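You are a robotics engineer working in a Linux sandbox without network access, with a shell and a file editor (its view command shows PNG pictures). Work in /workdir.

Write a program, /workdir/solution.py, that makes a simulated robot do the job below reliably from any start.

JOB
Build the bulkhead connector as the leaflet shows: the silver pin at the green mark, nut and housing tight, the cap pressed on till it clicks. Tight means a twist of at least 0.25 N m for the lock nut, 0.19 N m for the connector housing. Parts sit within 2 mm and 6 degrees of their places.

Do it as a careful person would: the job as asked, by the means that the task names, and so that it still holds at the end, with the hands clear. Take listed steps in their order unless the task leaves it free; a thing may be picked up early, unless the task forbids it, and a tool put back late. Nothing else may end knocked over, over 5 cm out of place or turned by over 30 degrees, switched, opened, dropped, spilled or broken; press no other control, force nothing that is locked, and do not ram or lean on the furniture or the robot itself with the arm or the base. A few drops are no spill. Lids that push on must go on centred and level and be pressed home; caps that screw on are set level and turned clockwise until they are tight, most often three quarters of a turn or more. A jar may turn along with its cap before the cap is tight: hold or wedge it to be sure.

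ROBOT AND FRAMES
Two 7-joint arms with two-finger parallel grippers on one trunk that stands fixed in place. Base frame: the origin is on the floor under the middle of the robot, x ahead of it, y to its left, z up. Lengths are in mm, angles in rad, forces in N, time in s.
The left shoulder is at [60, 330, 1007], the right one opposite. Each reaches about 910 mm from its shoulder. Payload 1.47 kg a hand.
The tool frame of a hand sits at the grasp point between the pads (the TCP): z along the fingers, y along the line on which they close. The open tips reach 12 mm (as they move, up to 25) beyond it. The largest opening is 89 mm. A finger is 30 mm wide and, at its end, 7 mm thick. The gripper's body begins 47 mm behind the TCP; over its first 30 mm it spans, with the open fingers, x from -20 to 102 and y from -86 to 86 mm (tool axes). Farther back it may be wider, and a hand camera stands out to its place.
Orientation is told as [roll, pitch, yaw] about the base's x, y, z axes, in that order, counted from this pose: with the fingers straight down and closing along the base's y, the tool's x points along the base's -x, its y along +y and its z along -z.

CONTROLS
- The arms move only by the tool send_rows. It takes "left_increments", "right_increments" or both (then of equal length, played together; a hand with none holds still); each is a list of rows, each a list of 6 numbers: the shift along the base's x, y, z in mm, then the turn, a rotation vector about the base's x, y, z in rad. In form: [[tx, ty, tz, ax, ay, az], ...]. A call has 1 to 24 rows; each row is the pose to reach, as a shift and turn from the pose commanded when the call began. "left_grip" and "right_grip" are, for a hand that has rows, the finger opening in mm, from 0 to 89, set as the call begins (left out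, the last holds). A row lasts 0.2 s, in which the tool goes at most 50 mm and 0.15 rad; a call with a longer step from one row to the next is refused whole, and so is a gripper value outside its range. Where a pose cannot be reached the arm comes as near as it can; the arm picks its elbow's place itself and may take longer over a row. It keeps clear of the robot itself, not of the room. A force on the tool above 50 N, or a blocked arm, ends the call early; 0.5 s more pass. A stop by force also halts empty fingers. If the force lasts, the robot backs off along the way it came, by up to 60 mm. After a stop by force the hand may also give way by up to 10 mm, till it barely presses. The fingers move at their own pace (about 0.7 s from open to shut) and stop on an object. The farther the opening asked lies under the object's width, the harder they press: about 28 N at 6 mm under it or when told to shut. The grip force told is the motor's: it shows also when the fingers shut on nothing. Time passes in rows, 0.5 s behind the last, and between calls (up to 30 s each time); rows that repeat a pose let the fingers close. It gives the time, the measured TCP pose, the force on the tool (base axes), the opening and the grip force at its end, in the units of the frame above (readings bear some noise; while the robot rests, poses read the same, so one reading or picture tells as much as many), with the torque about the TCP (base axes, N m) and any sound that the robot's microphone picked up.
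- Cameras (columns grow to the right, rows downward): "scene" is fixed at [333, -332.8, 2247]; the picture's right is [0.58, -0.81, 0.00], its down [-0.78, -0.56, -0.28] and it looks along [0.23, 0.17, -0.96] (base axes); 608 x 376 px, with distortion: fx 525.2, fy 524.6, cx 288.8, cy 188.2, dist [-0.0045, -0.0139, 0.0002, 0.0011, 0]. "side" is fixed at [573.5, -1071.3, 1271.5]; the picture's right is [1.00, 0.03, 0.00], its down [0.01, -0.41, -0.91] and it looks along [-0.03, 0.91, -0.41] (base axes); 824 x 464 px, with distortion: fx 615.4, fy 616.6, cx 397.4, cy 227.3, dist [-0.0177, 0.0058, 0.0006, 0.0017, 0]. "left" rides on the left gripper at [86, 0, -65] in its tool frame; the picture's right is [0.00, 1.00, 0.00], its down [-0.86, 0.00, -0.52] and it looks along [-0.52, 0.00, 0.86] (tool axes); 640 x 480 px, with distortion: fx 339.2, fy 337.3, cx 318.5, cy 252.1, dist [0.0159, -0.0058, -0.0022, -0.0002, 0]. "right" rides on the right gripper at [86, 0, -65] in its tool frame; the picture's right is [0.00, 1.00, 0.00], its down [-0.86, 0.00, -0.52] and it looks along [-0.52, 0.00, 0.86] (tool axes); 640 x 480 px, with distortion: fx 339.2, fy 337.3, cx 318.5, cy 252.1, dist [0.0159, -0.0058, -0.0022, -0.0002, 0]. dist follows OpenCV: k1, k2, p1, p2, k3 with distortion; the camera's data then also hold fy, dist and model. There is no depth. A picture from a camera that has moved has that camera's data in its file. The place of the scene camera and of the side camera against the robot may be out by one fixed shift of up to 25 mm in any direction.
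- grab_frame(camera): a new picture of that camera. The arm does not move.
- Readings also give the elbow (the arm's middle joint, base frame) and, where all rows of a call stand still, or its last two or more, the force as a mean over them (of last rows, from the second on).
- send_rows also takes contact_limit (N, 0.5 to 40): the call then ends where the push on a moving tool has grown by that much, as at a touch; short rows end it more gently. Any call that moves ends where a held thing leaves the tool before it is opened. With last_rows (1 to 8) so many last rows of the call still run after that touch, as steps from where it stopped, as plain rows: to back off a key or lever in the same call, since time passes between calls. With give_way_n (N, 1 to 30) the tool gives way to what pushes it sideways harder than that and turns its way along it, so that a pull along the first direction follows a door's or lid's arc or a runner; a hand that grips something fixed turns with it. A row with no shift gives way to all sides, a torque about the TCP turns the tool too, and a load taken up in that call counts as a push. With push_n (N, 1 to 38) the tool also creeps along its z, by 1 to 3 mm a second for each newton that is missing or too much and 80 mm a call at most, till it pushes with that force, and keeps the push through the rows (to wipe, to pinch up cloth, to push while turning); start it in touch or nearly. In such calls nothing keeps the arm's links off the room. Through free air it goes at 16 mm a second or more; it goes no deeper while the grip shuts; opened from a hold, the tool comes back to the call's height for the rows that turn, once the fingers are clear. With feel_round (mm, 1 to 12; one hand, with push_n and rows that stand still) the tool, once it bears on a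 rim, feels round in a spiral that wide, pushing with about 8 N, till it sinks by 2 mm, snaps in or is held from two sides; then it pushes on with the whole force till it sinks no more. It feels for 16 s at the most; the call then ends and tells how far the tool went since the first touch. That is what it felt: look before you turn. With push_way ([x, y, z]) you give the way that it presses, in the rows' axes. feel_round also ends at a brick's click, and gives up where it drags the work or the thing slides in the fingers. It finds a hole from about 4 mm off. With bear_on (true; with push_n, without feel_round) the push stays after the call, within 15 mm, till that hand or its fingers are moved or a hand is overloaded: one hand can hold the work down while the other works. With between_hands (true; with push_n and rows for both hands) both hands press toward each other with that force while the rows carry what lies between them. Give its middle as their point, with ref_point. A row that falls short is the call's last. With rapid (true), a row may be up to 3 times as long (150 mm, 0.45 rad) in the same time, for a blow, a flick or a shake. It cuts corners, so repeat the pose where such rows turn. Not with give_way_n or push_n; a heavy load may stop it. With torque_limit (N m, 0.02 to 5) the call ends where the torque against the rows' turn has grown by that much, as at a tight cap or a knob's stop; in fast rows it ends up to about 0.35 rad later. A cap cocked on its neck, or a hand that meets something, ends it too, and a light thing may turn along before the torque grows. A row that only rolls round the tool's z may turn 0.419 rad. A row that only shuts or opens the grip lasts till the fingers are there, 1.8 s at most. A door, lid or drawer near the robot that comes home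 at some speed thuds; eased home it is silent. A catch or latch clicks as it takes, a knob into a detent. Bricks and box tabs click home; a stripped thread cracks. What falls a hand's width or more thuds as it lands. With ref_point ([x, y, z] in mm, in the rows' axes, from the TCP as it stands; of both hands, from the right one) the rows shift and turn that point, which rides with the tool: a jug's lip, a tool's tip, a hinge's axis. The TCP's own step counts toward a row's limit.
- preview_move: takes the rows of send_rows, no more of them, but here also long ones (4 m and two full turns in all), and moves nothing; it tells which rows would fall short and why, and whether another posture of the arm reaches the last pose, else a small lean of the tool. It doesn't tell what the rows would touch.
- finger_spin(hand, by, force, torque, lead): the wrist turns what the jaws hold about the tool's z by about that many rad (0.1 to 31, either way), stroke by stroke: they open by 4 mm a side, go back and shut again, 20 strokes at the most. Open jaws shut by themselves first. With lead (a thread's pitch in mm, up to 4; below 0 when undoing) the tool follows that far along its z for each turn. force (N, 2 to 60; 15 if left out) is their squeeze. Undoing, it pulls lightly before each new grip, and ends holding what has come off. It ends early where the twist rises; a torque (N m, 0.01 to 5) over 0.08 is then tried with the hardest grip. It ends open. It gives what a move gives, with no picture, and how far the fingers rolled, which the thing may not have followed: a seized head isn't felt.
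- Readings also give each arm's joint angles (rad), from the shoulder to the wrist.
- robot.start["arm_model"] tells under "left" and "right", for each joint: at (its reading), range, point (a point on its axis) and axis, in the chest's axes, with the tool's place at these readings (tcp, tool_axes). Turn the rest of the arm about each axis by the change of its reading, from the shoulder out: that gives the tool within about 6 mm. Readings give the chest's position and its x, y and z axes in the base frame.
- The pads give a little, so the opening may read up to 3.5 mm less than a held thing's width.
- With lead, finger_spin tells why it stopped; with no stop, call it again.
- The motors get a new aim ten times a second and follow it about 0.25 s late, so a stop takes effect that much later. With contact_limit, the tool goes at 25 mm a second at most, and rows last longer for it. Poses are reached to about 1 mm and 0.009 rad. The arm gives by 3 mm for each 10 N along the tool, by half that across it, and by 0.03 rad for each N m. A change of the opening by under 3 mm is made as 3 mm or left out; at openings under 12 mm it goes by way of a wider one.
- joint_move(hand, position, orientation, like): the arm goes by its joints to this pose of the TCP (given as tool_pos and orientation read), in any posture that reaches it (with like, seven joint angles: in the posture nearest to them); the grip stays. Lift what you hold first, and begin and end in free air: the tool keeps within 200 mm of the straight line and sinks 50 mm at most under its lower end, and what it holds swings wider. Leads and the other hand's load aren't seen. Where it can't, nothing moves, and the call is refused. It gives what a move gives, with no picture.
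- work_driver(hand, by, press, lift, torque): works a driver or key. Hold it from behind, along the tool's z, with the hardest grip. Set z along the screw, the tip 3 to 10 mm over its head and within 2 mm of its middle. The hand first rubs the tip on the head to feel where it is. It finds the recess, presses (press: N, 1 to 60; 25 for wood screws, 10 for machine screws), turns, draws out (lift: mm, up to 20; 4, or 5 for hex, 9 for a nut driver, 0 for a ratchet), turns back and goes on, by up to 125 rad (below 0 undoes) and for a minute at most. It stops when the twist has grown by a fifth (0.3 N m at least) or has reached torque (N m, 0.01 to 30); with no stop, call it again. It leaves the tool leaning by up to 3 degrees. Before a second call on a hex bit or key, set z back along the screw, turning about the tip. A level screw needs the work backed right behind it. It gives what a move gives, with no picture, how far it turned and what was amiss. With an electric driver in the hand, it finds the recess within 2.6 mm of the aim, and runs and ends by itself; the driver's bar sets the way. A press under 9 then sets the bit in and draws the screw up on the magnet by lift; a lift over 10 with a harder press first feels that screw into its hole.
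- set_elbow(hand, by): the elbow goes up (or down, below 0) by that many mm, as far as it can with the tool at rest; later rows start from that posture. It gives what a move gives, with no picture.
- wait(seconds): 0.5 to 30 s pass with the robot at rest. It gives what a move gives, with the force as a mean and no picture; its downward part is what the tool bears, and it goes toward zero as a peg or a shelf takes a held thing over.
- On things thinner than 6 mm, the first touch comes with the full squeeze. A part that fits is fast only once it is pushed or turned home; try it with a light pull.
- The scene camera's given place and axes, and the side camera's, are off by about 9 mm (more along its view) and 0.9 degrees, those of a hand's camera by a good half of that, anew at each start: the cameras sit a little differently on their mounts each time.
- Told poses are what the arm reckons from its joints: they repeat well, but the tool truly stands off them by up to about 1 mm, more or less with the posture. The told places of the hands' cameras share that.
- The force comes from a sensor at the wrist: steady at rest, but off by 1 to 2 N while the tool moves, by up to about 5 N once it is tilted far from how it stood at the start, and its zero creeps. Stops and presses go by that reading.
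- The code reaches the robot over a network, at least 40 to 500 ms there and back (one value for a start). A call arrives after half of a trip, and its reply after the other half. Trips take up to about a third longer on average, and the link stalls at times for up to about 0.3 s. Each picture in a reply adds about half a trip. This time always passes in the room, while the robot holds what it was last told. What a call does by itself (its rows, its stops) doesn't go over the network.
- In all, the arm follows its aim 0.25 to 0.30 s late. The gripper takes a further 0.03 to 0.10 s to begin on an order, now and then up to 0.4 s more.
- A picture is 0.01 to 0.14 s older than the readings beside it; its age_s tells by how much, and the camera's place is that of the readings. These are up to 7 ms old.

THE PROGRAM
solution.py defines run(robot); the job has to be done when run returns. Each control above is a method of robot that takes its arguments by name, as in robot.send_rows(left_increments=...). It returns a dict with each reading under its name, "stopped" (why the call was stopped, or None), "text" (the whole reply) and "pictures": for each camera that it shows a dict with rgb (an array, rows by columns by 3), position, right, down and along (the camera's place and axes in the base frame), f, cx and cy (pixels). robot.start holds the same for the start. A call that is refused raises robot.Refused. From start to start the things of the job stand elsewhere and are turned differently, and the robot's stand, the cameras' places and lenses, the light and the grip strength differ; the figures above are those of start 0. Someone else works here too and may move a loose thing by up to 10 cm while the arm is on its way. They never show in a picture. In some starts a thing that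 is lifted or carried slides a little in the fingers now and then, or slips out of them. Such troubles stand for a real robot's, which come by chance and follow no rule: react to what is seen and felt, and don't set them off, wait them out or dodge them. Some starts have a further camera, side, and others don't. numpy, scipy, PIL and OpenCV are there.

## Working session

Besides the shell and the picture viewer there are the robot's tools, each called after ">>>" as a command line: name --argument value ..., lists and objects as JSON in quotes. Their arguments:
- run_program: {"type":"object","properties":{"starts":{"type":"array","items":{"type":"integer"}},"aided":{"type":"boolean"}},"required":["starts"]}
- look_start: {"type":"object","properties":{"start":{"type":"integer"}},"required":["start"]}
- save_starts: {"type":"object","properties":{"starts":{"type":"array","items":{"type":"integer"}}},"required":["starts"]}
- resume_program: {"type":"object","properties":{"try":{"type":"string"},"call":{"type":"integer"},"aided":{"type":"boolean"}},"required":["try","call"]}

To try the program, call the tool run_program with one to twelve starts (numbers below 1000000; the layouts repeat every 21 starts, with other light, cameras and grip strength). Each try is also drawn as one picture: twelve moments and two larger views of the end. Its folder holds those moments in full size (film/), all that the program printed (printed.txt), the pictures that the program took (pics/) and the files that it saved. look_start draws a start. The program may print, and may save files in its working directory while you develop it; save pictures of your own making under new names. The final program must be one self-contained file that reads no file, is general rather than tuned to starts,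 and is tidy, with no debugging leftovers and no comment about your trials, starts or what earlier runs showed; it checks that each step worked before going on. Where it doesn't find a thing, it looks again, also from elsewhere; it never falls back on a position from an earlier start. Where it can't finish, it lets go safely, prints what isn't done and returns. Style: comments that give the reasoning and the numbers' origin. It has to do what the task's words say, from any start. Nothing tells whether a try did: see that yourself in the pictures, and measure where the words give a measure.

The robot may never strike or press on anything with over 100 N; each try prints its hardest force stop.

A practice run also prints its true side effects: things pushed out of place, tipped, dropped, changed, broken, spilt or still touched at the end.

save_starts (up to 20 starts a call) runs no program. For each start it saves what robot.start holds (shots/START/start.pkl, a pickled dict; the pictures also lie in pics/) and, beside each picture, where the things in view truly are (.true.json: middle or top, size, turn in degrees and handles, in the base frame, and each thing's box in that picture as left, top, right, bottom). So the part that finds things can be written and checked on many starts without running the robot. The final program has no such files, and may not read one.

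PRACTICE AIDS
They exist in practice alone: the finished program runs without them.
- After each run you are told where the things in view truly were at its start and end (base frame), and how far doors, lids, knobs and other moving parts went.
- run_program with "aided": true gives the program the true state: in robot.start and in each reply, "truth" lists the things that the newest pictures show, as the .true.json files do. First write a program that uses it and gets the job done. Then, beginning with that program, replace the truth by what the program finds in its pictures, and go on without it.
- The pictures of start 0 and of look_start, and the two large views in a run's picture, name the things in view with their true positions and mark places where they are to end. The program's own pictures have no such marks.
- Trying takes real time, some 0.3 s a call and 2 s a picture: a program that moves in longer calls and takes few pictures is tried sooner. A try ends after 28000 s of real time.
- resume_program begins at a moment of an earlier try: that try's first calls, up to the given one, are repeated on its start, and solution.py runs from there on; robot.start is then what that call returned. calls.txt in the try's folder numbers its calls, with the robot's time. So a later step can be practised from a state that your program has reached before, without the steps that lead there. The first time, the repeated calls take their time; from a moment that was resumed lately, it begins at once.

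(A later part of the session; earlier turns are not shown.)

>>> run_program --starts '[112,113,114,115,116,117,118,119]' --aided true

```text
start 112: the program ran to its end; ended at 475 s after 214 calls; force stops 0; side effects: none; picture: runs/045_start112/film.png
truly, at the start (base frame, mm): flange gasket middle [669.0, 217.0, 756.0], turned -89.0 degrees; lower insert middle [846.0, 380.0, 755.0], turned 130.0 degrees; earth pin middle [685.0, -135.0, 787.0], turned -90.0 degrees; contact pin middle [685.0, -171.0, 785.0], turned -90.0 degrees; contact pin middle [645.0, -99.0, 785.0], turned -90.0 degrees; contact pin middle [645.0, -135.0, 785.0], turned -90.0 degrees; contact pin middle [645.0, -171.0, 785.0], turned -90.0 degrees; contact pin middle [685.0, -99.0, 785.0], turned -90.0 degrees; seal disc middle [565.0, -35.0, 744.0], turned -108.0 degrees; upper insert middle [565.0, 213.0, 747.0], turned -148.0 degrees; coding ring middle [824.0, -22.0, 745.0], turned -54.0 degrees; lock nut middle [762.0, 345.0, 745.0], turned 29.0 degrees; connector housing middle [817.0, -114.0, 770.0], turned -13.0 degrees; dust cap middle [720.0, -250.0, 747.0], turned -100.0 degrees; connector shell middle [665.0, 50.0, 763.0], turned -90.0 degrees
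truly, at the end (base frame, mm): flange gasket middle [669.0, 217.0, 756.0], turned -89.0 degrees; lower insert middle [666.0, 50.0, 779.0], turned -90.0 degrees; earth pin middle [665.0, 37.0, 790.0], turned 72.0 degrees; contact pin middle [685.0, -170.0, 785.0], turned -90.0 degrees; contact pin middle [699.0, 21.0, 768.0], turned 132.0 degrees; contact pin middle [645.0, -135.0, 785.0], turned -90.0 degrees; contact pin middle [645.0, -171.0, 785.0], turned -90.0 degrees; contact pin middle [686.0, -99.0, 786.0], turned -90.0 degrees; seal disc middle [565.0, -35.0, 744.0], turned -108.0 degrees; upper insert middle [565.0, 213.0, 747.0], turned -148.0 degrees; coding ring middle [824.0, -22.0, 745.0], turned -54.0 degrees; lock nut middle [762.0, 345.0, 745.0], turned 29.0 degrees; connector housing middle [817.0, -114.0, 770.0], turned -13.0 degrees; dust cap middle [720.0, -250.0, 747.0], turned -100.0 degrees
FORCED silver pin 0.3; looking again
FORCED gold pin 0.5; looking again
Stopped: done. Not done: gasket, lock nut, lower insert, pins, seal disc, upper insert, housing, coding ring, cap.

start 113: the program ran to its end; ended at 748 s after 333 calls; force stops 0; side effects: none; picture: runs/045_start113/film.png
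truly, at the start (base frame, mm): flange gasket middle [665.0, 170.0, 756.0], turned -90.0 degrees; lower insert middle [560.0, 345.0, 755.0], turned -98.0 degrees; earth pin middle [685.0, -185.0, 787.0], turned -90.0 degrees; contact pin middle [685.0, -221.0, 785.0], turned -90.0 degrees; contact pin middle [645.0, -149.0, 785.0], turned -90.0 degrees; contact pin middle [645.0, -185.0, 785.0], turned -90.0 degrees; contact pin middle [645.0, -221.0, 785.0], turned -90.0 degrees; contact pin middle [685.0, -149.0, 785.0], turned -90.0 degrees; seal disc middle [564.0, 90.0, 744.0], turned -178.0 degrees; upper insert middle [840.0, 25.0, 747.0], turned 83.0 degrees; coding ring middle [577.0, -81.0, 745.0], turned -98.0 degrees; lock nut middle [706.0, 313.0, 745.0], turned -79.0 degrees; connector housing middle [821.0, -57.0, 770.0], turned 112.0 degrees; dust cap middle [668.0, -361.0, 747.0], turned 81.0 degrees; connector shell middle [665.0, 0.0, 763.0], turned -90.0 degrees
truly, at the end (base frame, mm): flange gasket middle [665.0, 170.0, 756.0], turned -90.0 degrees; lower insert middle [666.0, 1.0, 779.0], turned -91.0 degrees; earth pin middle [580.0, -300.0, 744.0], turned -90.0 degrees; contact pin middle [685.0, -221.0, 785.0], turned -90.0 degrees; contact pin middle [645.0, -149.0, 785.0], turned -90.0 degrees; contact pin middle [645.0, -185.0, 785.0], turned -90.0 degrees; contact pin middle [645.0, -221.0, 785.0], turned -90.0 degrees; contact pin middle [685.0, -149.0, 785.0], turned -90.0 degrees; seal disc middle [564.0, 90.0, 744.0], turned -178.0 degrees; upper insert middle [840.0, 25.0, 747.0], turned 83.0 degrees; coding ring middle [577.0, -81.0, 745.0], turned -98.0 degrees; lock nut middle [706.0, 313.0, 745.0], turned -79.0 degrees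; connector housing middle [821.0, -57.0, 770.0], turned 112.0 degrees; dust cap middle [668.0, -361.0, 747.0], turned 81.0 degrees
FORCED silver pin 0.2; looking again
Stopped: done. Not done: gasket, lock nut, lower insert, pins, seal disc, upper insert, housing, coding ring, cap.

start 114: the program ran to its end; ended at 297 s after 122 calls; force stops 0; side effects: none; picture: runs/045_start114/film.png
truly, at the start (base frame, mm): flange gasket middle [665.0, 120.0, 756.0], turned -90.0 degrees; lower insert middle [547.0, -38.0, 755.0], turned -102.0 degrees; earth pin middle [685.0, -235.0, 787.0], turned -90.0 degrees; contact pin middle [685.0, -271.0, 785.0], turned -90.0 degrees; contact pin middle [645.0, -199.0, 785.0], turned -90.0 degrees; contact pin middle [645.0, -235.0, 785.0], turned -90.0 degrees; contact pin middle [645.0, -271.0, 785.0], turned -90.0 degrees; contact pin middle [685.0, -199.0, 785.0], turned -90.0 degrees; seal disc middle [562.0, 160.0, 744.0], turned -62.0 degrees; upper insert middle [789.0, 218.0, 747.0], turned 157.0 degrees; coding ring middle [556.0, -199.0, 745.0], turned -160.0 degrees; lock nut middle [705.0, 276.0, 745.0], turned 142.0 degrees; connector housing middle [778.0, -33.0, 770.0], turned -164.0 degrees; dust cap middle [762.0, -362.0, 747.0], turned -84.0 degrees; connector shell middle [665.0, -50.0, 763.0], turned -90.0 degrees
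truly, at the end (base frame, mm): flange gasket middle [665.0, 120.0, 756.0], turned -90.0 degrees; lower insert middle [666.0, -49.0, 779.0], turned -90.0 degrees; earth pin middle [578.0, -351.0, 744.0], turned 89.0 degrees; contact pin middle [685.0, -271.0, 785.0], turned -90.0 degrees; contact pin middle [645.0, -199.0, 785.0], turned -90.0 degrees; contact pin middle [645.0, -235.0, 785.0], turned -90.0 degrees; contact pin middle [645.0, -271.0, 785.0], turned -90.0 degrees; contact pin middle [685.0, -199.0, 785.0], turned -90.0 degrees; seal disc middle [562.0, 160.0, 744.0], turned -62.0 degrees; upper insert middle [789.0, 218.0, 747.0], turned 157.0 degrees; coding ring middle [556.0, -199.0, 745.0], turned -160.0 degrees; lock nut middle [705.0, 276.0, 745.0], turned 142.0 degrees; connector housing middle [778.0, -33.0, 770.0], turned -164.0 degrees; dust cap middle [762.0, -362.0, 747.0], turned -84.0 degrees
FORCED silver pin 0.7; looking again
Stopped: done. Not done: gasket, lock nut, lower insert, pins, seal disc, upper insert, housing, coding ring, cap.

start 115: the program ran to its end; ended at 608 s after 259 calls; force stops 0; side effects: none; picture: runs/045_start115/film.png
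truly, at the start (base frame, mm): flange gasket middle [665.0, 120.0, 756.0], turned -90.0 degrees; lower insert middle [772.0, 41.0, 755.0], turned 40.0 degrees; earth pin middle [685.0, -235.0, 787.0], turned -90.0 degrees; contact pin middle [685.0, -271.0, 785.0], turned -90.0 degrees; contact pin middle [645.0, -199.0, 785.0], turned -90.0 degrees; contact pin middle [645.0, -235.0, 785.0], turned -90.0 degrees; contact pin middle [645.0, -271.0, 785.0], turned -90.0 degrees; contact pin middle [685.0, -199.0, 785.0], turned -90.0 degrees; seal disc middle [799.0, 205.0, 744.0], turned 53.0 degrees; upper insert middle [563.0, 84.0, 747.0], turned -45.0 degrees; coding ring middle [568.0, -164.0, 745.0], turned -173.0 degrees; lock nut middle [645.0, 244.0, 745.0], turned -100.0 degrees; connector housing middle [806.0, -201.0, 770.0], turned 169.0 degrees; dust cap middle [717.0, -506.0, 747.0], turned -49.0 degrees; connector shell middle [665.0, -50.0, 763.0], turned -90.0 degrees
truly, at the end (base frame, mm): flange gasket middle [665.0, 120.0, 756.0], turned -90.0 degrees; lower insert middle [666.0, -51.0, 779.0], turned -88.0 degrees; earth pin middle [666.0, -63.0, 790.0], turned -178.0 degrees; contact pin middle [685.0, -271.0, 785.0], turned -90.0 degrees; contact pin middle [655.0, -57.0, 788.0], turned -35.0 degrees; contact pin middle [645.0, -235.0, 785.0], turned -90.0 degrees; contact pin middle [645.0, -271.0, 785.0], turned -90.0 degrees; contact pin middle [581.0, -348.0, 744.0], turned 3.0 degrees; seal disc middle [799.0, 205.0, 744.0], turned 53.0 degrees; upper insert middle [563.0, 84.0, 747.0], turned -45.0 degrees; coding ring middle [568.0, -164.0, 745.0], turned -173.0 degrees; lock nut middle [645.0, 244.0, 745.0], turned -100.0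 degrees; connector housing middle [806.0, -201.0, 770.0], turned 169.0 degrees; dust cap middle [717.0, -506.0, 747.0], turned -49.0 degrees
FORCED silver pin 0.4; looking again
FORCED gold pin 0.3; looking again
FORCED gold pin 0.4; looking again
Stopped: done. Not done: gasket, lock nut, lower insert, pins, seal disc, upper insert, housing, coding ring, cap.

start 116: the program ran to its end; ended at 284 s after 123 calls; force stops 0; side effects: none; picture: runs/045_start116/film.png
truly, at the start (base frame, mm): flange gasket middle [662.0, 172.0, 756.0], turned -93.0 degrees; lower insert middle [798.0, 46.0, 755.0], turned -55.0 degrees; earth pin middle [685.0, -185.0, 787.0], turned -90.0 degrees; contact pin middle [685.0, -221.0, 785.0], turned -90.0 degrees; contact pin middle [645.0, -149.0, 785.0], turned -90.0 degrees; contact pin middle [645.0, -185.0, 785.0], turned -90.0 degrees; contact pin middle [645.0, -221.0, 785.0], turned -90.0 degrees; contact pin middle [685.0, -149.0, 785.0], turned -90.0 degrees; seal disc middle [547.0, 270.0, 744.0], turned 108.0 degrees; upper insert middle [666.0, 289.0, 747.0], turned -172.0 degrees; coding ring middle [822.0, -159.0, 745.0], turned -105.0 degrees; lock nut middle [566.0, 157.0, 745.0], turned 64.0 degrees; connector housing middle [786.0, -56.0, 770.0], turned 146.0 degrees; dust cap middle [735.0, -319.0, 747.0], turned -122.0 degrees; connector shell middle [665.0, 0.0, 763.0], turned -90.0 degrees
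truly, at the end (base frame, mm): flange gasket middle [662.0, 172.0, 756.0], turned -93.0 degrees; lower insert middle [666.0, 0.0, 779.0], turned -90.0 degrees; earth pin middle [665.0, -12.0, 790.0], turned -89.0 degrees; contact pin middle [685.0, -221.0, 785.0], turned -90.0 degrees; contact pin middle [693.0, -80.0, 744.0], turned -91.0 degrees; contact pin middle [645.0, -185.0, 785.0], turned -90.0 degrees; contact pin middle [645.0, -221.0, 785.0], turned -90.0 degrees; contact pin middle [685.0, -149.0, 785.0], turned -90.0 degrees; seal disc middle [547.0, 270.0, 744.0], turned 108.0 degrees; upper insert middle [666.0, 289.0, 747.0], turned -172.0 degrees; coding ring middle [822.0, -159.0, 745.0], turned -105.0 degrees; lock nut middle [566.0, 157.0, 745.0], turned 64.0 degrees; connector housing middle [786.0, -56.0, 770.0], turned 146.0 degrees; dust cap middle [735.0, -319.0, 747.0], turned -122.0 degrees
FORCED silver pin 1.0; looking again
FORCED gold pin 0.8; looking again
Stopped: done. Not done: gasket, lock nut, lower insert, pins, seal disc, upper insert, housing, coding ring, cap.

start 117: the program ran to its end; ended at 337 s after 139 calls; force stops 0; side effects: none; picture: runs/045_start117/film.png
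truly, at the start (base frame, mm): flange gasket middle [665.0, 170.0, 756.0], turned -90.0 degrees; lower insert middle [813.0, -228.0, 755.0], turned 54.0 degrees; earth pin middle [685.0, -185.0, 787.0], turned -90.0 degrees; contact pin middle [685.0, -221.0, 785.0], turned -90.0 degrees; contact pin middle [645.0, -149.0, 785.0], turned -90.0 degrees; contact pin middle [645.0, -185.0, 785.0], turned -90.0 degrees; contact pin middle [645.0, -221.0, 785.0], turned -90.0 degrees; contact pin middle [685.0, -149.0, 785.0], turned -90.0 degrees; seal disc middle [555.0, -52.0, 744.0], turned 155.0 degrees; upper insert middle [544.0, 123.0, 747.0], turned 76.0 degrees; coding ring middle [901.0, -323.0, 745.0], turned 43.0 degrees; lock nut middle [721.0, 285.0, 745.0], turned -73.0 degrees; connector housing middle [785.0, -65.0, 770.0], turned 95.0 degrees; dust cap middle [649.0, -303.0, 747.0], turned -103.0 degrees; connector shell middle [665.0, 0.0, 763.0], turned -90.0 degrees
truly, at the end (base frame, mm): flange gasket middle [665.0, 170.0, 756.0], turned -90.0 degrees; lower insert middle [666.0, 0.0, 779.0], turned -89.0 degrees; earth pin middle [580.0, -376.0, 744.0], turned -31.0 degrees; contact pin middle [685.0, -221.0, 785.0], turned -90.0 degrees; contact pin middle [645.0, -149.0, 785.0], turned -90.0 degrees; contact pin middle [645.0, -185.0, 785.0], turned -90.0 degrees; contact pin middle [645.0, -221.0, 785.0], turned -90.0 degrees; contact pin middle [685.0, -149.0, 785.0], turned -90.0 degrees; seal disc middle [555.0, -52.0, 744.0], turned 155.0 degrees; upper insert middle [544.0, 123.0, 747.0], turned 76.0 degrees; coding ring middle [901.0, -323.0, 745.0], turned 43.0 degrees; lock nut middle [721.0, 285.0, 745.0], turned -73.0 degrees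; connector housing middle [785.0, -65.0, 770.0], turned 95.0 degrees; dust cap middle [649.0, -303.0, 747.0], turned -103.0 degrees
FORCED silver pin 0.9; looking again
Stopped: done. Not done: gasket, lock nut, lower insert, pins, seal disc, upper insert, housing, coding ring, cap.

start 118: the program ran to its end; ended at 744 s after 270 calls; force stops 0; side effects: none; picture: runs/045_start118/film.png
truly, at the start (base frame, mm): flange gasket middle [665.0, 120.0, 756.0], turned -90.0 degrees; lower insert middle [574.0, -208.0, 755.0], turned -1.0 degrees; earth pin middle [685.0, -235.0, 787.0], turned -90.0 degrees; contact pin middle [685.0, -271.0, 785.0], turned -90.0 degrees; contact pin middle [645.0, -199.0, 785.0], turned -90.0 degrees; contact pin middle [645.0, -235.0, 785.0], turned -90.0 degrees; contact pin middle [645.0, -271.0, 785.0], turned -90.0 degrees; contact pin middle [685.0, -199.0, 785.0], turned -90.0 degrees; seal disc middle [559.0, 171.0, 744.0], turned -79.0 degrees; upper insert middle [749.0, 37.0, 747.0], turned -140.0 degrees; coding ring middle [568.0, -322.0, 745.0], turned 90.0 degrees; lock nut middle [559.0, 50.0, 745.0], turned 175.0 degrees; connector housing middle [792.0, -122.0, 770.0], turned -119.0 degrees; dust cap middle [702.0, -409.0, 747.0], turned -138.0 degrees; connector shell middle [665.0, -50.0, 763.0], turned -90.0 degrees
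truly, at the end (base frame, mm): flange gasket middle [665.0, 120.0, 756.0], turned -90.0 degrees; lower insert middle [666.0, -50.0, 779.0], turned -91.0 degrees; earth pin middle [581.0, 273.0, 744.0], turned -90.0 degrees; contact pin middle [685.0, -271.0, 785.0], turned -90.0 degrees; contact pin middle [645.0, -199.0, 785.0], turned -90.0 degrees; contact pin middle [645.0, -235.0, 785.0], turned -90.0 degrees; contact pin middle [645.0, -271.0, 785.0], turned -90.0 degrees; contact pin middle [685.0, -199.0, 785.0], turned -90.0 degrees; seal disc middle [559.0, 171.0, 744.0], turned -79.0 degrees; upper insert middle [749.0, 37.0, 747.0], turned -140.0 degrees; coding ring middle [568.0, -322.0, 745.0], turned 90.0 degrees; lock nut middle [559.0, 50.0, 745.0], turned 175.0 degrees; connector housing middle [792.0, -122.0, 770.0], turned -119.0 degrees; dust cap middle [702.0, -409.0, 747.0], turned -138.0 degrees
FORCED silver pin 1.0; looking again
Stopped: done. Not done: gasket, lock nut, lower insert, pins, seal disc, upper insert, housing, coding ring, cap.

start 119: the program ran to its end; ended at 349 s after 151 calls; force stops 0; side effects: none; picture: runs/045_start119/film.png
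truly, at the start (base frame, mm): flange gasket middle [665.0, 170.0, 756.0], turned -90.0 degrees; lower insert middle [561.0, 18.0, 755.0], turned -9.0 degrees; earth pin middle [685.0, -185.0, 787.0], turned -90.0 degrees; contact pin middle [685.0, -221.0, 785.0], turned -90.0 degrees; contact pin middle [645.0, -149.0, 785.0], turned -90.0 degrees; contact pin middle [645.0, -185.0, 785.0], turned -90.0 degrees; contact pin middle [645.0, -221.0, 785.0], turned -90.0 degrees; contact pin middle [685.0, -149.0, 785.0], turned -90.0 degrees; seal disc middle [779.0, 66.0, 744.0], turned 53.0 degrees; upper insert middle [742.0, 237.0, 747.0], turned -90.0 degrees; coding ring middle [885.0, -168.0, 745.0], turned -41.0 degrees; lock nut middle [596.0, 339.0, 745.0], turned -39.0 degrees; connector housing middle [763.0, -92.0, 770.0], turned -43.0 degrees; dust cap middle [678.0, -309.0, 747.0], turned 106.0 degrees; connector shell middle [665.0, 0.0, 763.0], turned -90.0 degrees
truly, at the end (base frame, mm): flange gasket middle [665.0, 170.0, 756.0], turned -90.0 degrees; lower insert middle [666.0, 0.0, 779.0], turned -90.0 degrees; earth pin middle [665.0, -13.0, 790.0], turned -145.0 degrees; contact pin middle [685.0, -221.0, 785.0], turned -90.0 degrees; contact pin middle [645.0, -149.0, 785.0], turned -90.0 degrees; contact pin middle [645.0, -185.0, 785.0], turned -90.0 degrees; contact pin middle [645.0, -221.0, 785.0], turned -90.0 degrees; contact pin middle [582.0, -297.0, 744.0], turned 34.0 degrees; seal disc middle [779.0, 66.0, 744.0], turned 53.0 degrees; upper insert middle [742.0, 237.0, 747.0], turned -90.0 degrees; coding ring middle [885.0, -168.0, 745.0], turned -41.0 degrees; lock nut middle [596.0, 339.0, 745.0], turned -39.0 degrees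; connector housing middle [763.0, -92.0, 770.0], turned -43.0 degrees; dust cap middle [678.0, -309.0, 747.0], turned 106.0 degrees
FORCED silver pin 1.0; looking again
FORCED gold pin 0.9; looking again
Stopped: done. Not done: gasket, lock nut, lower insert, pins, seal disc, upper insert, housing, coding ring, cap.
```

```bash
cd /workdir; for d in runs/045_*; do echo $d; grep -E "^X|Traceback|Error" $d/log.txt | cut -c1-200; done
```

```text
runs/045_start112
X 0 silver pin calls 101 view 43
X 5 there is no clear way to take the gold pin calls 38 view 53
X   truth [(array([ 35.3, -29.6,  28. ]), 87, 132.0)]
runs/045_start113
X 0 the silver pin is lost calls 273 view 88
X   truth [(array([ -85.7, -300.9,    4. ]), 88, -90.0)]
runs/045_start114
X 0 the silver pin is lost calls 60 view 34
X   truth [(array([ -86.8, -301.4,    4. ]), 88, 89.0)]
runs/045_start115
X 0 silver pin calls 104 view 41
X 5 gold pin calls 28 view 46
X 4 the gold pin is lost calls 64 view 62
X   truth [(array([ -83.6, -297.5,    4. ]), 88, 3.0)]
runs/045_start116
X 0 silver pin calls 26 view 26
X 5 there is no clear way to take the gold pin calls 35 view 36
X   truth [(array([ 28.4, -79.5,   4. ]), 88, -91.0)]
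runs/045_start117
X 0 the silver pin is lost calls 62 view 36
X   truth [(array([ -83.5, -376.8,    4. ]), 88, -31.0)]
runs/045_start118
X 0 the silver pin is lost calls 209 view 69
X   truth [(array([-84.1, 322.9,   4. ]), 88, -90.0)]
runs/045_start119
X 0 silver pin calls 26 view 26
X 5 the gold pin is lost calls 61 view 42
X   truth [(array([ -83.2, -296.9,    4. ]), 88, 34.0)]
```

```bash
cd /workdir; ls; wc -l src/*; ls runs | tail -20
```

```text
__pycache__
dev
old
pics
runs
shots
solution.py
src
start0
  143 src/a_base.py
   82 src/b_view.py
  141 src/c_fit.py
  118 src/d_things.py
  114 src/e_find.py
  110 src/e_gone.py
  135 src/f_arm.py
  162 src/g_plan.py
  291 src/h_bench.py
  375 src/i_job.py
   22 src/j_run.py
 1693 total
042_start102
042_start103
042_start104
042_start105
042_start106
042_start107
042_start108
042_start109
042_start110
042_start111
043_start105
044_start105
045_start112
045_start113
045_start114
045_start115
045_start116
045_start117
045_start118
045_start119
```

```bash
cd /workdir; cat src/a_base.py src/b_view.py src/c_fit.py
```

```text
import contextlib
import copy
import functools
import itertools
from dataclasses import dataclass, field, replace

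import cv2
import numpy as np
from scipy import ndimage
from scipy.optimize import least_squares
from scipy.spatial.transform import Rotation

# ---------------------------------------------------------------------------------------------
# Geometry helpers. Lengths are in mm; headings, leans and yaws are in degrees.
# ---------------------------------------------------------------------------------------------

UP = np.array([0.0, 0.0, 1.0])


def rot(vector):
    return Rotation.from_rotvec(vector).as_matrix()


def rotvec(matrix):
    return Rotation.from_matrix(matrix).as_rotvec()


def spin(angle):
    """The turn by so many degrees about the vertical."""
    cos, sin = np.cos(np.radians(angle)), np.sin(np.radians(angle))
    return np.array([[cos, -sin, 0], [sin, cos, 0], [0, 0, 1]])


def level(heading):
    """The horizontal unit vector that points to this heading."""
    return spin(heading)[:, 0]


def heading_of(vector):
    return np.degrees(np.arctan2(vector[1], vector[0]))


def wrap(angle, period=360.0):
    return (angle + period / 2) % period - period / 2


def unit(vectors):
    return vectors / (np.linalg.norm(vectors, axis=-1, keepdims=True) + 1e-12)


def span(low, high, step):
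    """Evenly spaced values from low to high, both included, at most a step apart."""
    return np.linspace(low, high, int(np.ceil((high - low) / step - 1e-9)) + 1)


def lattice(xs, ys, zs):
    return np.array(list(itertools.product(xs, ys, zs)), float)


@dataclass
class Pose:
    """A place and the axes (columns) of a thing; a @ b is b given in a's frame."""
    at: np.ndarray
    axes: np.ndarray = field(default_factory=lambda: np.eye(3))

    def __matmul__(self, other):
        return Pose(self.apply(other.at), self.axes @ other.axes)

    def apply(self, points):
        return np.asarray(points, float) @ self.axes.T + self.at

    def inverse(self):
        return Pose(-self.at @ self.axes, self.axes.T)

    def shifted(self, by):
        return Pose(self.at + by, self.axes)

    def swing_to(self, other):
        """The turn to another pose apart from the change of yaw, as a rotation vector."""
        return rotvec(spin(-other.yaw) @ other.axes @ self.axes.T @ spin(self.yaw))

    def toward(self, other, share):
        """Part of the way to another pose; the yaw never passes 180, where the wrist has its stop."""
        axes = rot(share * self.swing_to(other)) @ spin(-self.yaw) @ self.axes
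        return Pose(self.at + share * (other.at - self.at), spin(self.yaw + share * (other.yaw - self.yaw)) @ axes)

    def distance_to(self, other):
        return np.linalg.norm(other.at - self.at)

    def angle_to(self, other):
        return np.degrees(np.linalg.norm(rotvec(other.axes @ self.axes.T)))

    @property
    def yaw(self):
        return heading_of(self.axes[:, 0])

    @property
    def tilt(self):
        return np.degrees(np.arccos(np.clip(self.axes[2, 2], -1, 1)))


# ---------------------------------------------------------------------------------------------
# The hand
# ---------------------------------------------------------------------------------------------

WIDE_OPEN = 89.0
PAD = 15.0  # half the width of a finger
# The hand camera in the tool frame (right, down, along), as the robot's description gives it.
CAMERA = Pose(np.array([86.0, 0.0, -65.0]), rot([0, -0.543, 0]) @ spin(90))
# A finger's thickness and half width at some distances behind its tip, read off the hand
# camera's pictures; the last row is the knuckle, which makes the stated 86 mm when wide open.
FINGER = np.array([[0, 7, 15], [14, 7, 15], [15, 13, 15], [36, 15, 16], [60, 41, 20]], float)


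def hand_axes(heading, lean):
    """Tool axes with the camera toward the heading and the fingers leaning that way."""
    cos, sin = np.cos(np.radians(lean)), np.sin(np.radians(lean))
    return spin(heading) @ np.array([[cos, 0, sin], [0, -1, 0], [sin, 0, -cos]])


def tip_reach(opening):
    """How far the tips stand out beyond the TCP: they swing on 55 mm links from 12 to 25 mm."""
    return np.sqrt(55.0 ** 2 - (opening / 2 - 8.94) ** 2) - 30.04


def finger_points(opening, side, step=6.0):
    """Points on the edges and the outer face of one finger, in the tool frame."""
    points = []
    for back in span(0, FINGER[-1, 0], step):
        thick, half = (np.interp(back, FINGER[:, 0], FINGER[:, k]) for k in (1, 2))
        points.append(lattice(span(-half, half, step), side * (opening / 2 + span(0, thick, 8)),
                              [tip_reach(opening) - back]))
    return np.vstack(points)


@functools.lru_cache(maxsize=None)
def hand_points(opening):
    """Points on fingers, knuckles, camera and wrist, in the tool frame."""
    knuckle = max(opening / 2 + 41, 60)
    wrist = [48 * level(a) - z * UP for a in range(0, 360, 15) for z in span(80, 260, 15)]
    return np.vstack([finger_points(opening, 1), finger_points(opening, -1),
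                      lattice([-20, 0, 20], span(-knuckle, knuckle, 10), [-47, -62, -77]),
                      lattice(span(20, 102, 10), span(-30, 30, 10), [-47, -90]), wrist])


# ---------------------------------------------------------------------------------------------
# Pictures
# ---------------------------------------------------------------------------------------------

MAT = np.array([80.0, 115.0, 160.0])  # every picture is rescaled so that the mat has this colour


class View:
    """A hand camera's picture, with the pose of the tool that took it."""

    def __init__(self, picture, arm):
        self.arm, self.tool, self.opening = arm, arm.tool, arm.opening
        self.lens = np.array([[picture["f"], 0, picture["cx"]],
                              [0, picture.get("fy", picture["f"]), picture["cy"]], [0, 0, 1]])
        self.distortion = np.array(picture.get("dist", np.zeros(5)), float)
        rgb = np.asarray(picture["rgb"], np.float32)
        red, green, blue = np.moveaxis(cv2.blur(rgb, (5, 5))[::4, ::4], 2, 0)
        bluish = (blue > 1.3 * red) & (blue > 1.1 * green) & (green > 1.1 * red) & (blue > 50)
        mat = np.median(rgb[::4, ::4][bluish], axis=0) if bluish.mean() > 0.03 else MAT
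        self.rgb = rgb * (MAT / mat).astype(np.float32)
        self.size = np.array(rgb.shape[1::-1])
        self.free = self._not_fingers()

    @property
    def camera(self):
        return self.tool @ self.arm.mount

    def _not_fingers(self):
        free = np.ones(self.rgb.shape[:2], np.uint8)
        for side in (1, -1):
            points = finger_points(self.opening, side)
            backs = tip_reach(self.opening) - points[:, 2]
            for back in range(0, 60, 6):
                self._blank(free, self.tool.apply(points[np.abs(backs - back - 3) < 4]))
        return cv2.erode(free, np.ones((3, 3), np.uint8))

    def _blank(self, free, points):
        cv2.fillConvexPoly(free, cv2.convexHull(np.round(self.project(points)).astype(np.int32)), 0)

    def without(self, *clouds):
        """The same picture, leaving out what these clouds of points hide."""
        view = copy.copy(self)
        view.free = self.free.copy()
        for points in clouds:
            self._blank(view.free, points)
        return view

    def project(self, points):
        camera = self.camera
        local = (points - camera.at) @ camera.axes
        depth = np.maximum(local[..., 2], 1.0)
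        x, y = local[..., 0] / depth, local[..., 1] / depth
        k1, k2, p1, p2, k3 = self.distortion
        r2 = np.minimum(x * x + y * y, 2.5)  # the lens model only holds inside the picture
        bulge = 1 + r2 * (k1 + r2 * (k2 + r2 * k3))
        xd = x * bulge + 2 * p1 * x * y + p2 * (r2 + 2 * x * x)
        yd = y * bulge + p1 * (r2 + 2 * y * y) + 2 * p2 * x * y
        return np.stack([xd, yd], -1) * np.diag(self.lens)[:2] + self.lens[:2, 2]

    def inside(self, pixels, margin=3):
        return np.all((pixels > margin) & (pixels < self.size - 1 - margin), axis=-1)

    def sample(self, image, pixels):
        """The image's values at these pixels, interpolated."""
        count = pixels.size // 2
        rows = np.resize(np.clip(pixels, -9, 9999).astype(np.float32), (count // 256 + 1, 256, 2))
        values = cv2.remap(image, rows, None, cv2.INTER_LINEAR, borderMode=cv2.BORDER_REPLICATE)
        return values.reshape(-1, *image.shape[2:])[:count].reshape(pixels.shape[:-1] + image.shape[2:])

    def shows(self, points):
        """Which points lie in the picture and clear of the fingers."""
        pixels = self.project(points)
        return self.inside(pixels) & (self.sample(self.free, pixels) > 0)

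    def colours(self, points):
        return self.sample(self.rgb, self.project(points))

    def shade(self, weights, blur):
        """The picture as one weighted sum of red, green and blue."""
        return cv2.GaussianBlur(self.rgb @ np.array(weights, np.float32), (0, 0), blur)


# ---------------------------------------------------------------------------------------------
# Fitting known shapes to pictures
# ---------------------------------------------------------------------------------------------
# An edge is an array with one row per sample: its place, the direction across the edge (from
# the side where the shape's shade is high to the side where it is low) and the direction along it.

def circle(radius, height, inward=False, centre=(0, 0)):
    count = max(12, int(2.5 * radius))
    out = np.array([level(a) for a in np.arange(count) * 360 / count])
    return np.hstack([np.r_[centre, height] + radius * out, -out if inward else out, np.cross(UP, out)])


def line(start, end, across, step=2.5):
    start, end = np.array(start, float), np.array(end, float)
    return np.array([np.r_[start + share * (end - start), across, unit(end - start)]
                     for share in span(0, 1, step / np.linalg.norm(end - start))])


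def rectangle(half_x, half_y, height, inward=False, corner=6.0):
    """Four sides without their rounded corners."""
    sides = []
    for heading, out, half in zip((0, 90, 180, 270), [half_x, half_y] * 2, [half_y, half_x] * 2):
        middle, reach = out * level(heading) + height * UP, (half - corner) * level(heading + 90)
        sides.append(line(middle - reach, middle + reach, level(heading + 180 * inward)))
    return np.vstack(sides)


@dataclass
class Shape:
    """How a thing looks, in its own frame."""
    shade: tuple  # weights of red, green and blue that make it stand out
    contrast: float  # the usual fall of that shade across its edges
    marks: list = ()  # edges on its upper faces
    tubes: list = ()  # (inner radius, outer radius, low, high): these give its silhouette
    flat: float = np.inf  # a key flat cuts it off this far toward -y

    def edges(self, eye):
        """The edges that can be seen from this place."""
        found = [edge[~self._hidden(edge, eye, False)] for edge in self.marks]
        for inner, outer, low, high in self.tubes:
            rims = [circle(outer, z) for z in (low, high)]
            rims += [circle(inner, z, inward=True) for z in (low, high) if inner]
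            if np.hypot(*eye[:2]) > outer:
                turn = np.degrees(np.arccos(outer / np.hypot(*eye[:2])))
                rims += [line(outer * out + low * UP, outer * out + high * UP, out)
                         for out in (level(heading_of(eye) + turn), level(heading_of(eye) - turn))]
            found += [edge[~self._hidden(edge, eye, True)] for edge in rims]
        found = np.vstack(found)
        return found[found[:, 1] > -self.flat]

    def _hidden(self, edge, eye, backed):
        """Where the thing itself lies in front of the edge's outer side or, if backed, behind it."""
        points = edge[:, :3] + 0.2 * edge[:, 3:6] + (0 if backed else 1.1) * UP  # marks may be sunk
        hidden = np.zeros(len(points), bool)
        for inner, outer, low, high in self.tubes:
            share = (span(low, high, 0.5)[:, None] - points[:, 2]) / (eye[2] - points[:, 2] + 1e-9)
            radii = np.linalg.norm(points[:, :2] + share[..., None] * (eye - points)[:, :2], axis=-1)
            hidden |= np.any((radii > inner) & (radii < outer) & (backed | (share > 0)), axis=0)
        return hidden


def seen_edges(view, shape, pose):
    edges = shape.edges(pose.inverse().apply(view.camera.at))
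    return edges[view.shows(pose.apply(edges[:, :3]))] if len(edges) else edges


def best_pose(view, shape, poses, width=1.2):
    """Of poses near the first, the one at which the shade falls across most of the edges."""
    edges = seen_edges(view, shape, poses[0])
    if len(edges) < 10:
        return poses[0]
    image = view.shade(shape.shade, 1.0)
    ats, axes = np.array([p.at for p in poses]), np.array([p.axes for p in poses])
    high, low = (view.sample(image, view.project(
        ats[:, None] + (edges[:, :3] + side * width * edges[:, 3:6]) @ axes.transpose(0, 2, 1)))
        for side in (-1, 1))
    return poses[np.argmax(np.tanh((high - low) / shape.contrast).mean(axis=1))]


class Trace:
    """Where a shape's edges really run in one picture, sought within reach pixels of a pose."""

    def __init__(self, view, shape, pose, reach):
        edges = seen_edges(view, shape, pose)
        self.view, self.expected = view, len(edges)
        if not len(edges):
            self.points, self.pixels, self.normals = np.zeros((0, 3)), np.zeros((0, 2)), np.zeros((0, 2))
            return
        pixels, across, along = (view.project(pose.apply(edges[:, :3] + nudge))
                                 for nudge in (0, 0.1 * edges[:, 3:6], 0.1 * edges[:, 6:]))
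        normals = unit(along - pixels)[:, ::-1] * [1, -1]
        normals *= np.sign(np.sum(normals * (across - pixels), axis=1, keepdims=True))
        steps = span(-reach - 2, reach + 2, 0.25)
        profile = view.sample(view.shade(shape.shade, 0.7), pixels[:, None] + steps[:, None] * normals[:, None])
        fall, steps = profile[:, :-8] - profile[:, 8:], steps[4:-4]
        peak = np.argmax(fall, axis=1)
        height = fall.max(axis=1)
        weight = np.maximum(fall - 0.6 * height[:, None], 0) * (np.abs(steps - steps[peak, None]) < 1.6)
        offset = weight @ steps / (weight.sum(axis=1) + 1e-9)
        good = (height > 0.25 * shape.contrast) & (np.abs(steps[peak]) <= reach)
        self.points, self.normals = edges[good, :3], normals[good]
        self.pixels = (pixels + offset[:, None] * normals)[good]

    def misses(self, pose):
        """How many pixels each traced point lies off the shape's edge at this pose."""
        return np.sum((self.view.project(pose.apply(self.points)) - self.pixels) * self.normals, axis=1)

    def support(self, pose):
        """The share of the expected edge points that the picture bears out."""
        return np.sum(np.abs(self.misses(pose)) < 1.0) / max(self.expected, 20)


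def adjust(misses, slack, start):
    """The values, each held near zero by its slack, that make the misses (pixels) least."""
    slack = np.array(slack, float)

    def residuals(scaled):
        # Stray edges must not pull: a miss counts less and less beyond half a pixel.
        off = misses(scaled * slack) / 0.5
        return np.r_[np.sign(off) * np.sqrt(np.log1p(off ** 2)), scaled]

    return least_squares(residuals, start / slack, x_scale="jac", max_nfev=25).x * slack


def nudged(pose, change, frame=np.eye(3), pivot=np.zeros(3)):
    """The pose shifted (mm) and turned (degrees) about a point of its own, along a frame's axes."""
    axes = rot(frame @ np.radians(change[3:])) @ pose.axes
    return Pose(pose.apply(pivot) + frame @ change[:3] - axes @ pivot, axes)


def fit(views, shape, pose, slack, frame=np.eye(3), pivot=np.zeros(3), reaches=(4, 2, 1.5)):
    """The pose refined on the pictures' edges, and its support."""
    start, change = pose, np.zeros(6)
    for reach in reaches:
        traces = [Trace(view, shape, pose, reach) for view in views]
        change = adjust(lambda values: np.concatenate(
            [trace.misses(nudged(start, values, frame, pivot)) for trace in traces]), slack, change)
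        pose = nudged(start, change, frame, pivot)
    return pose, np.mean([trace.support(pose) for trace in traces])
```

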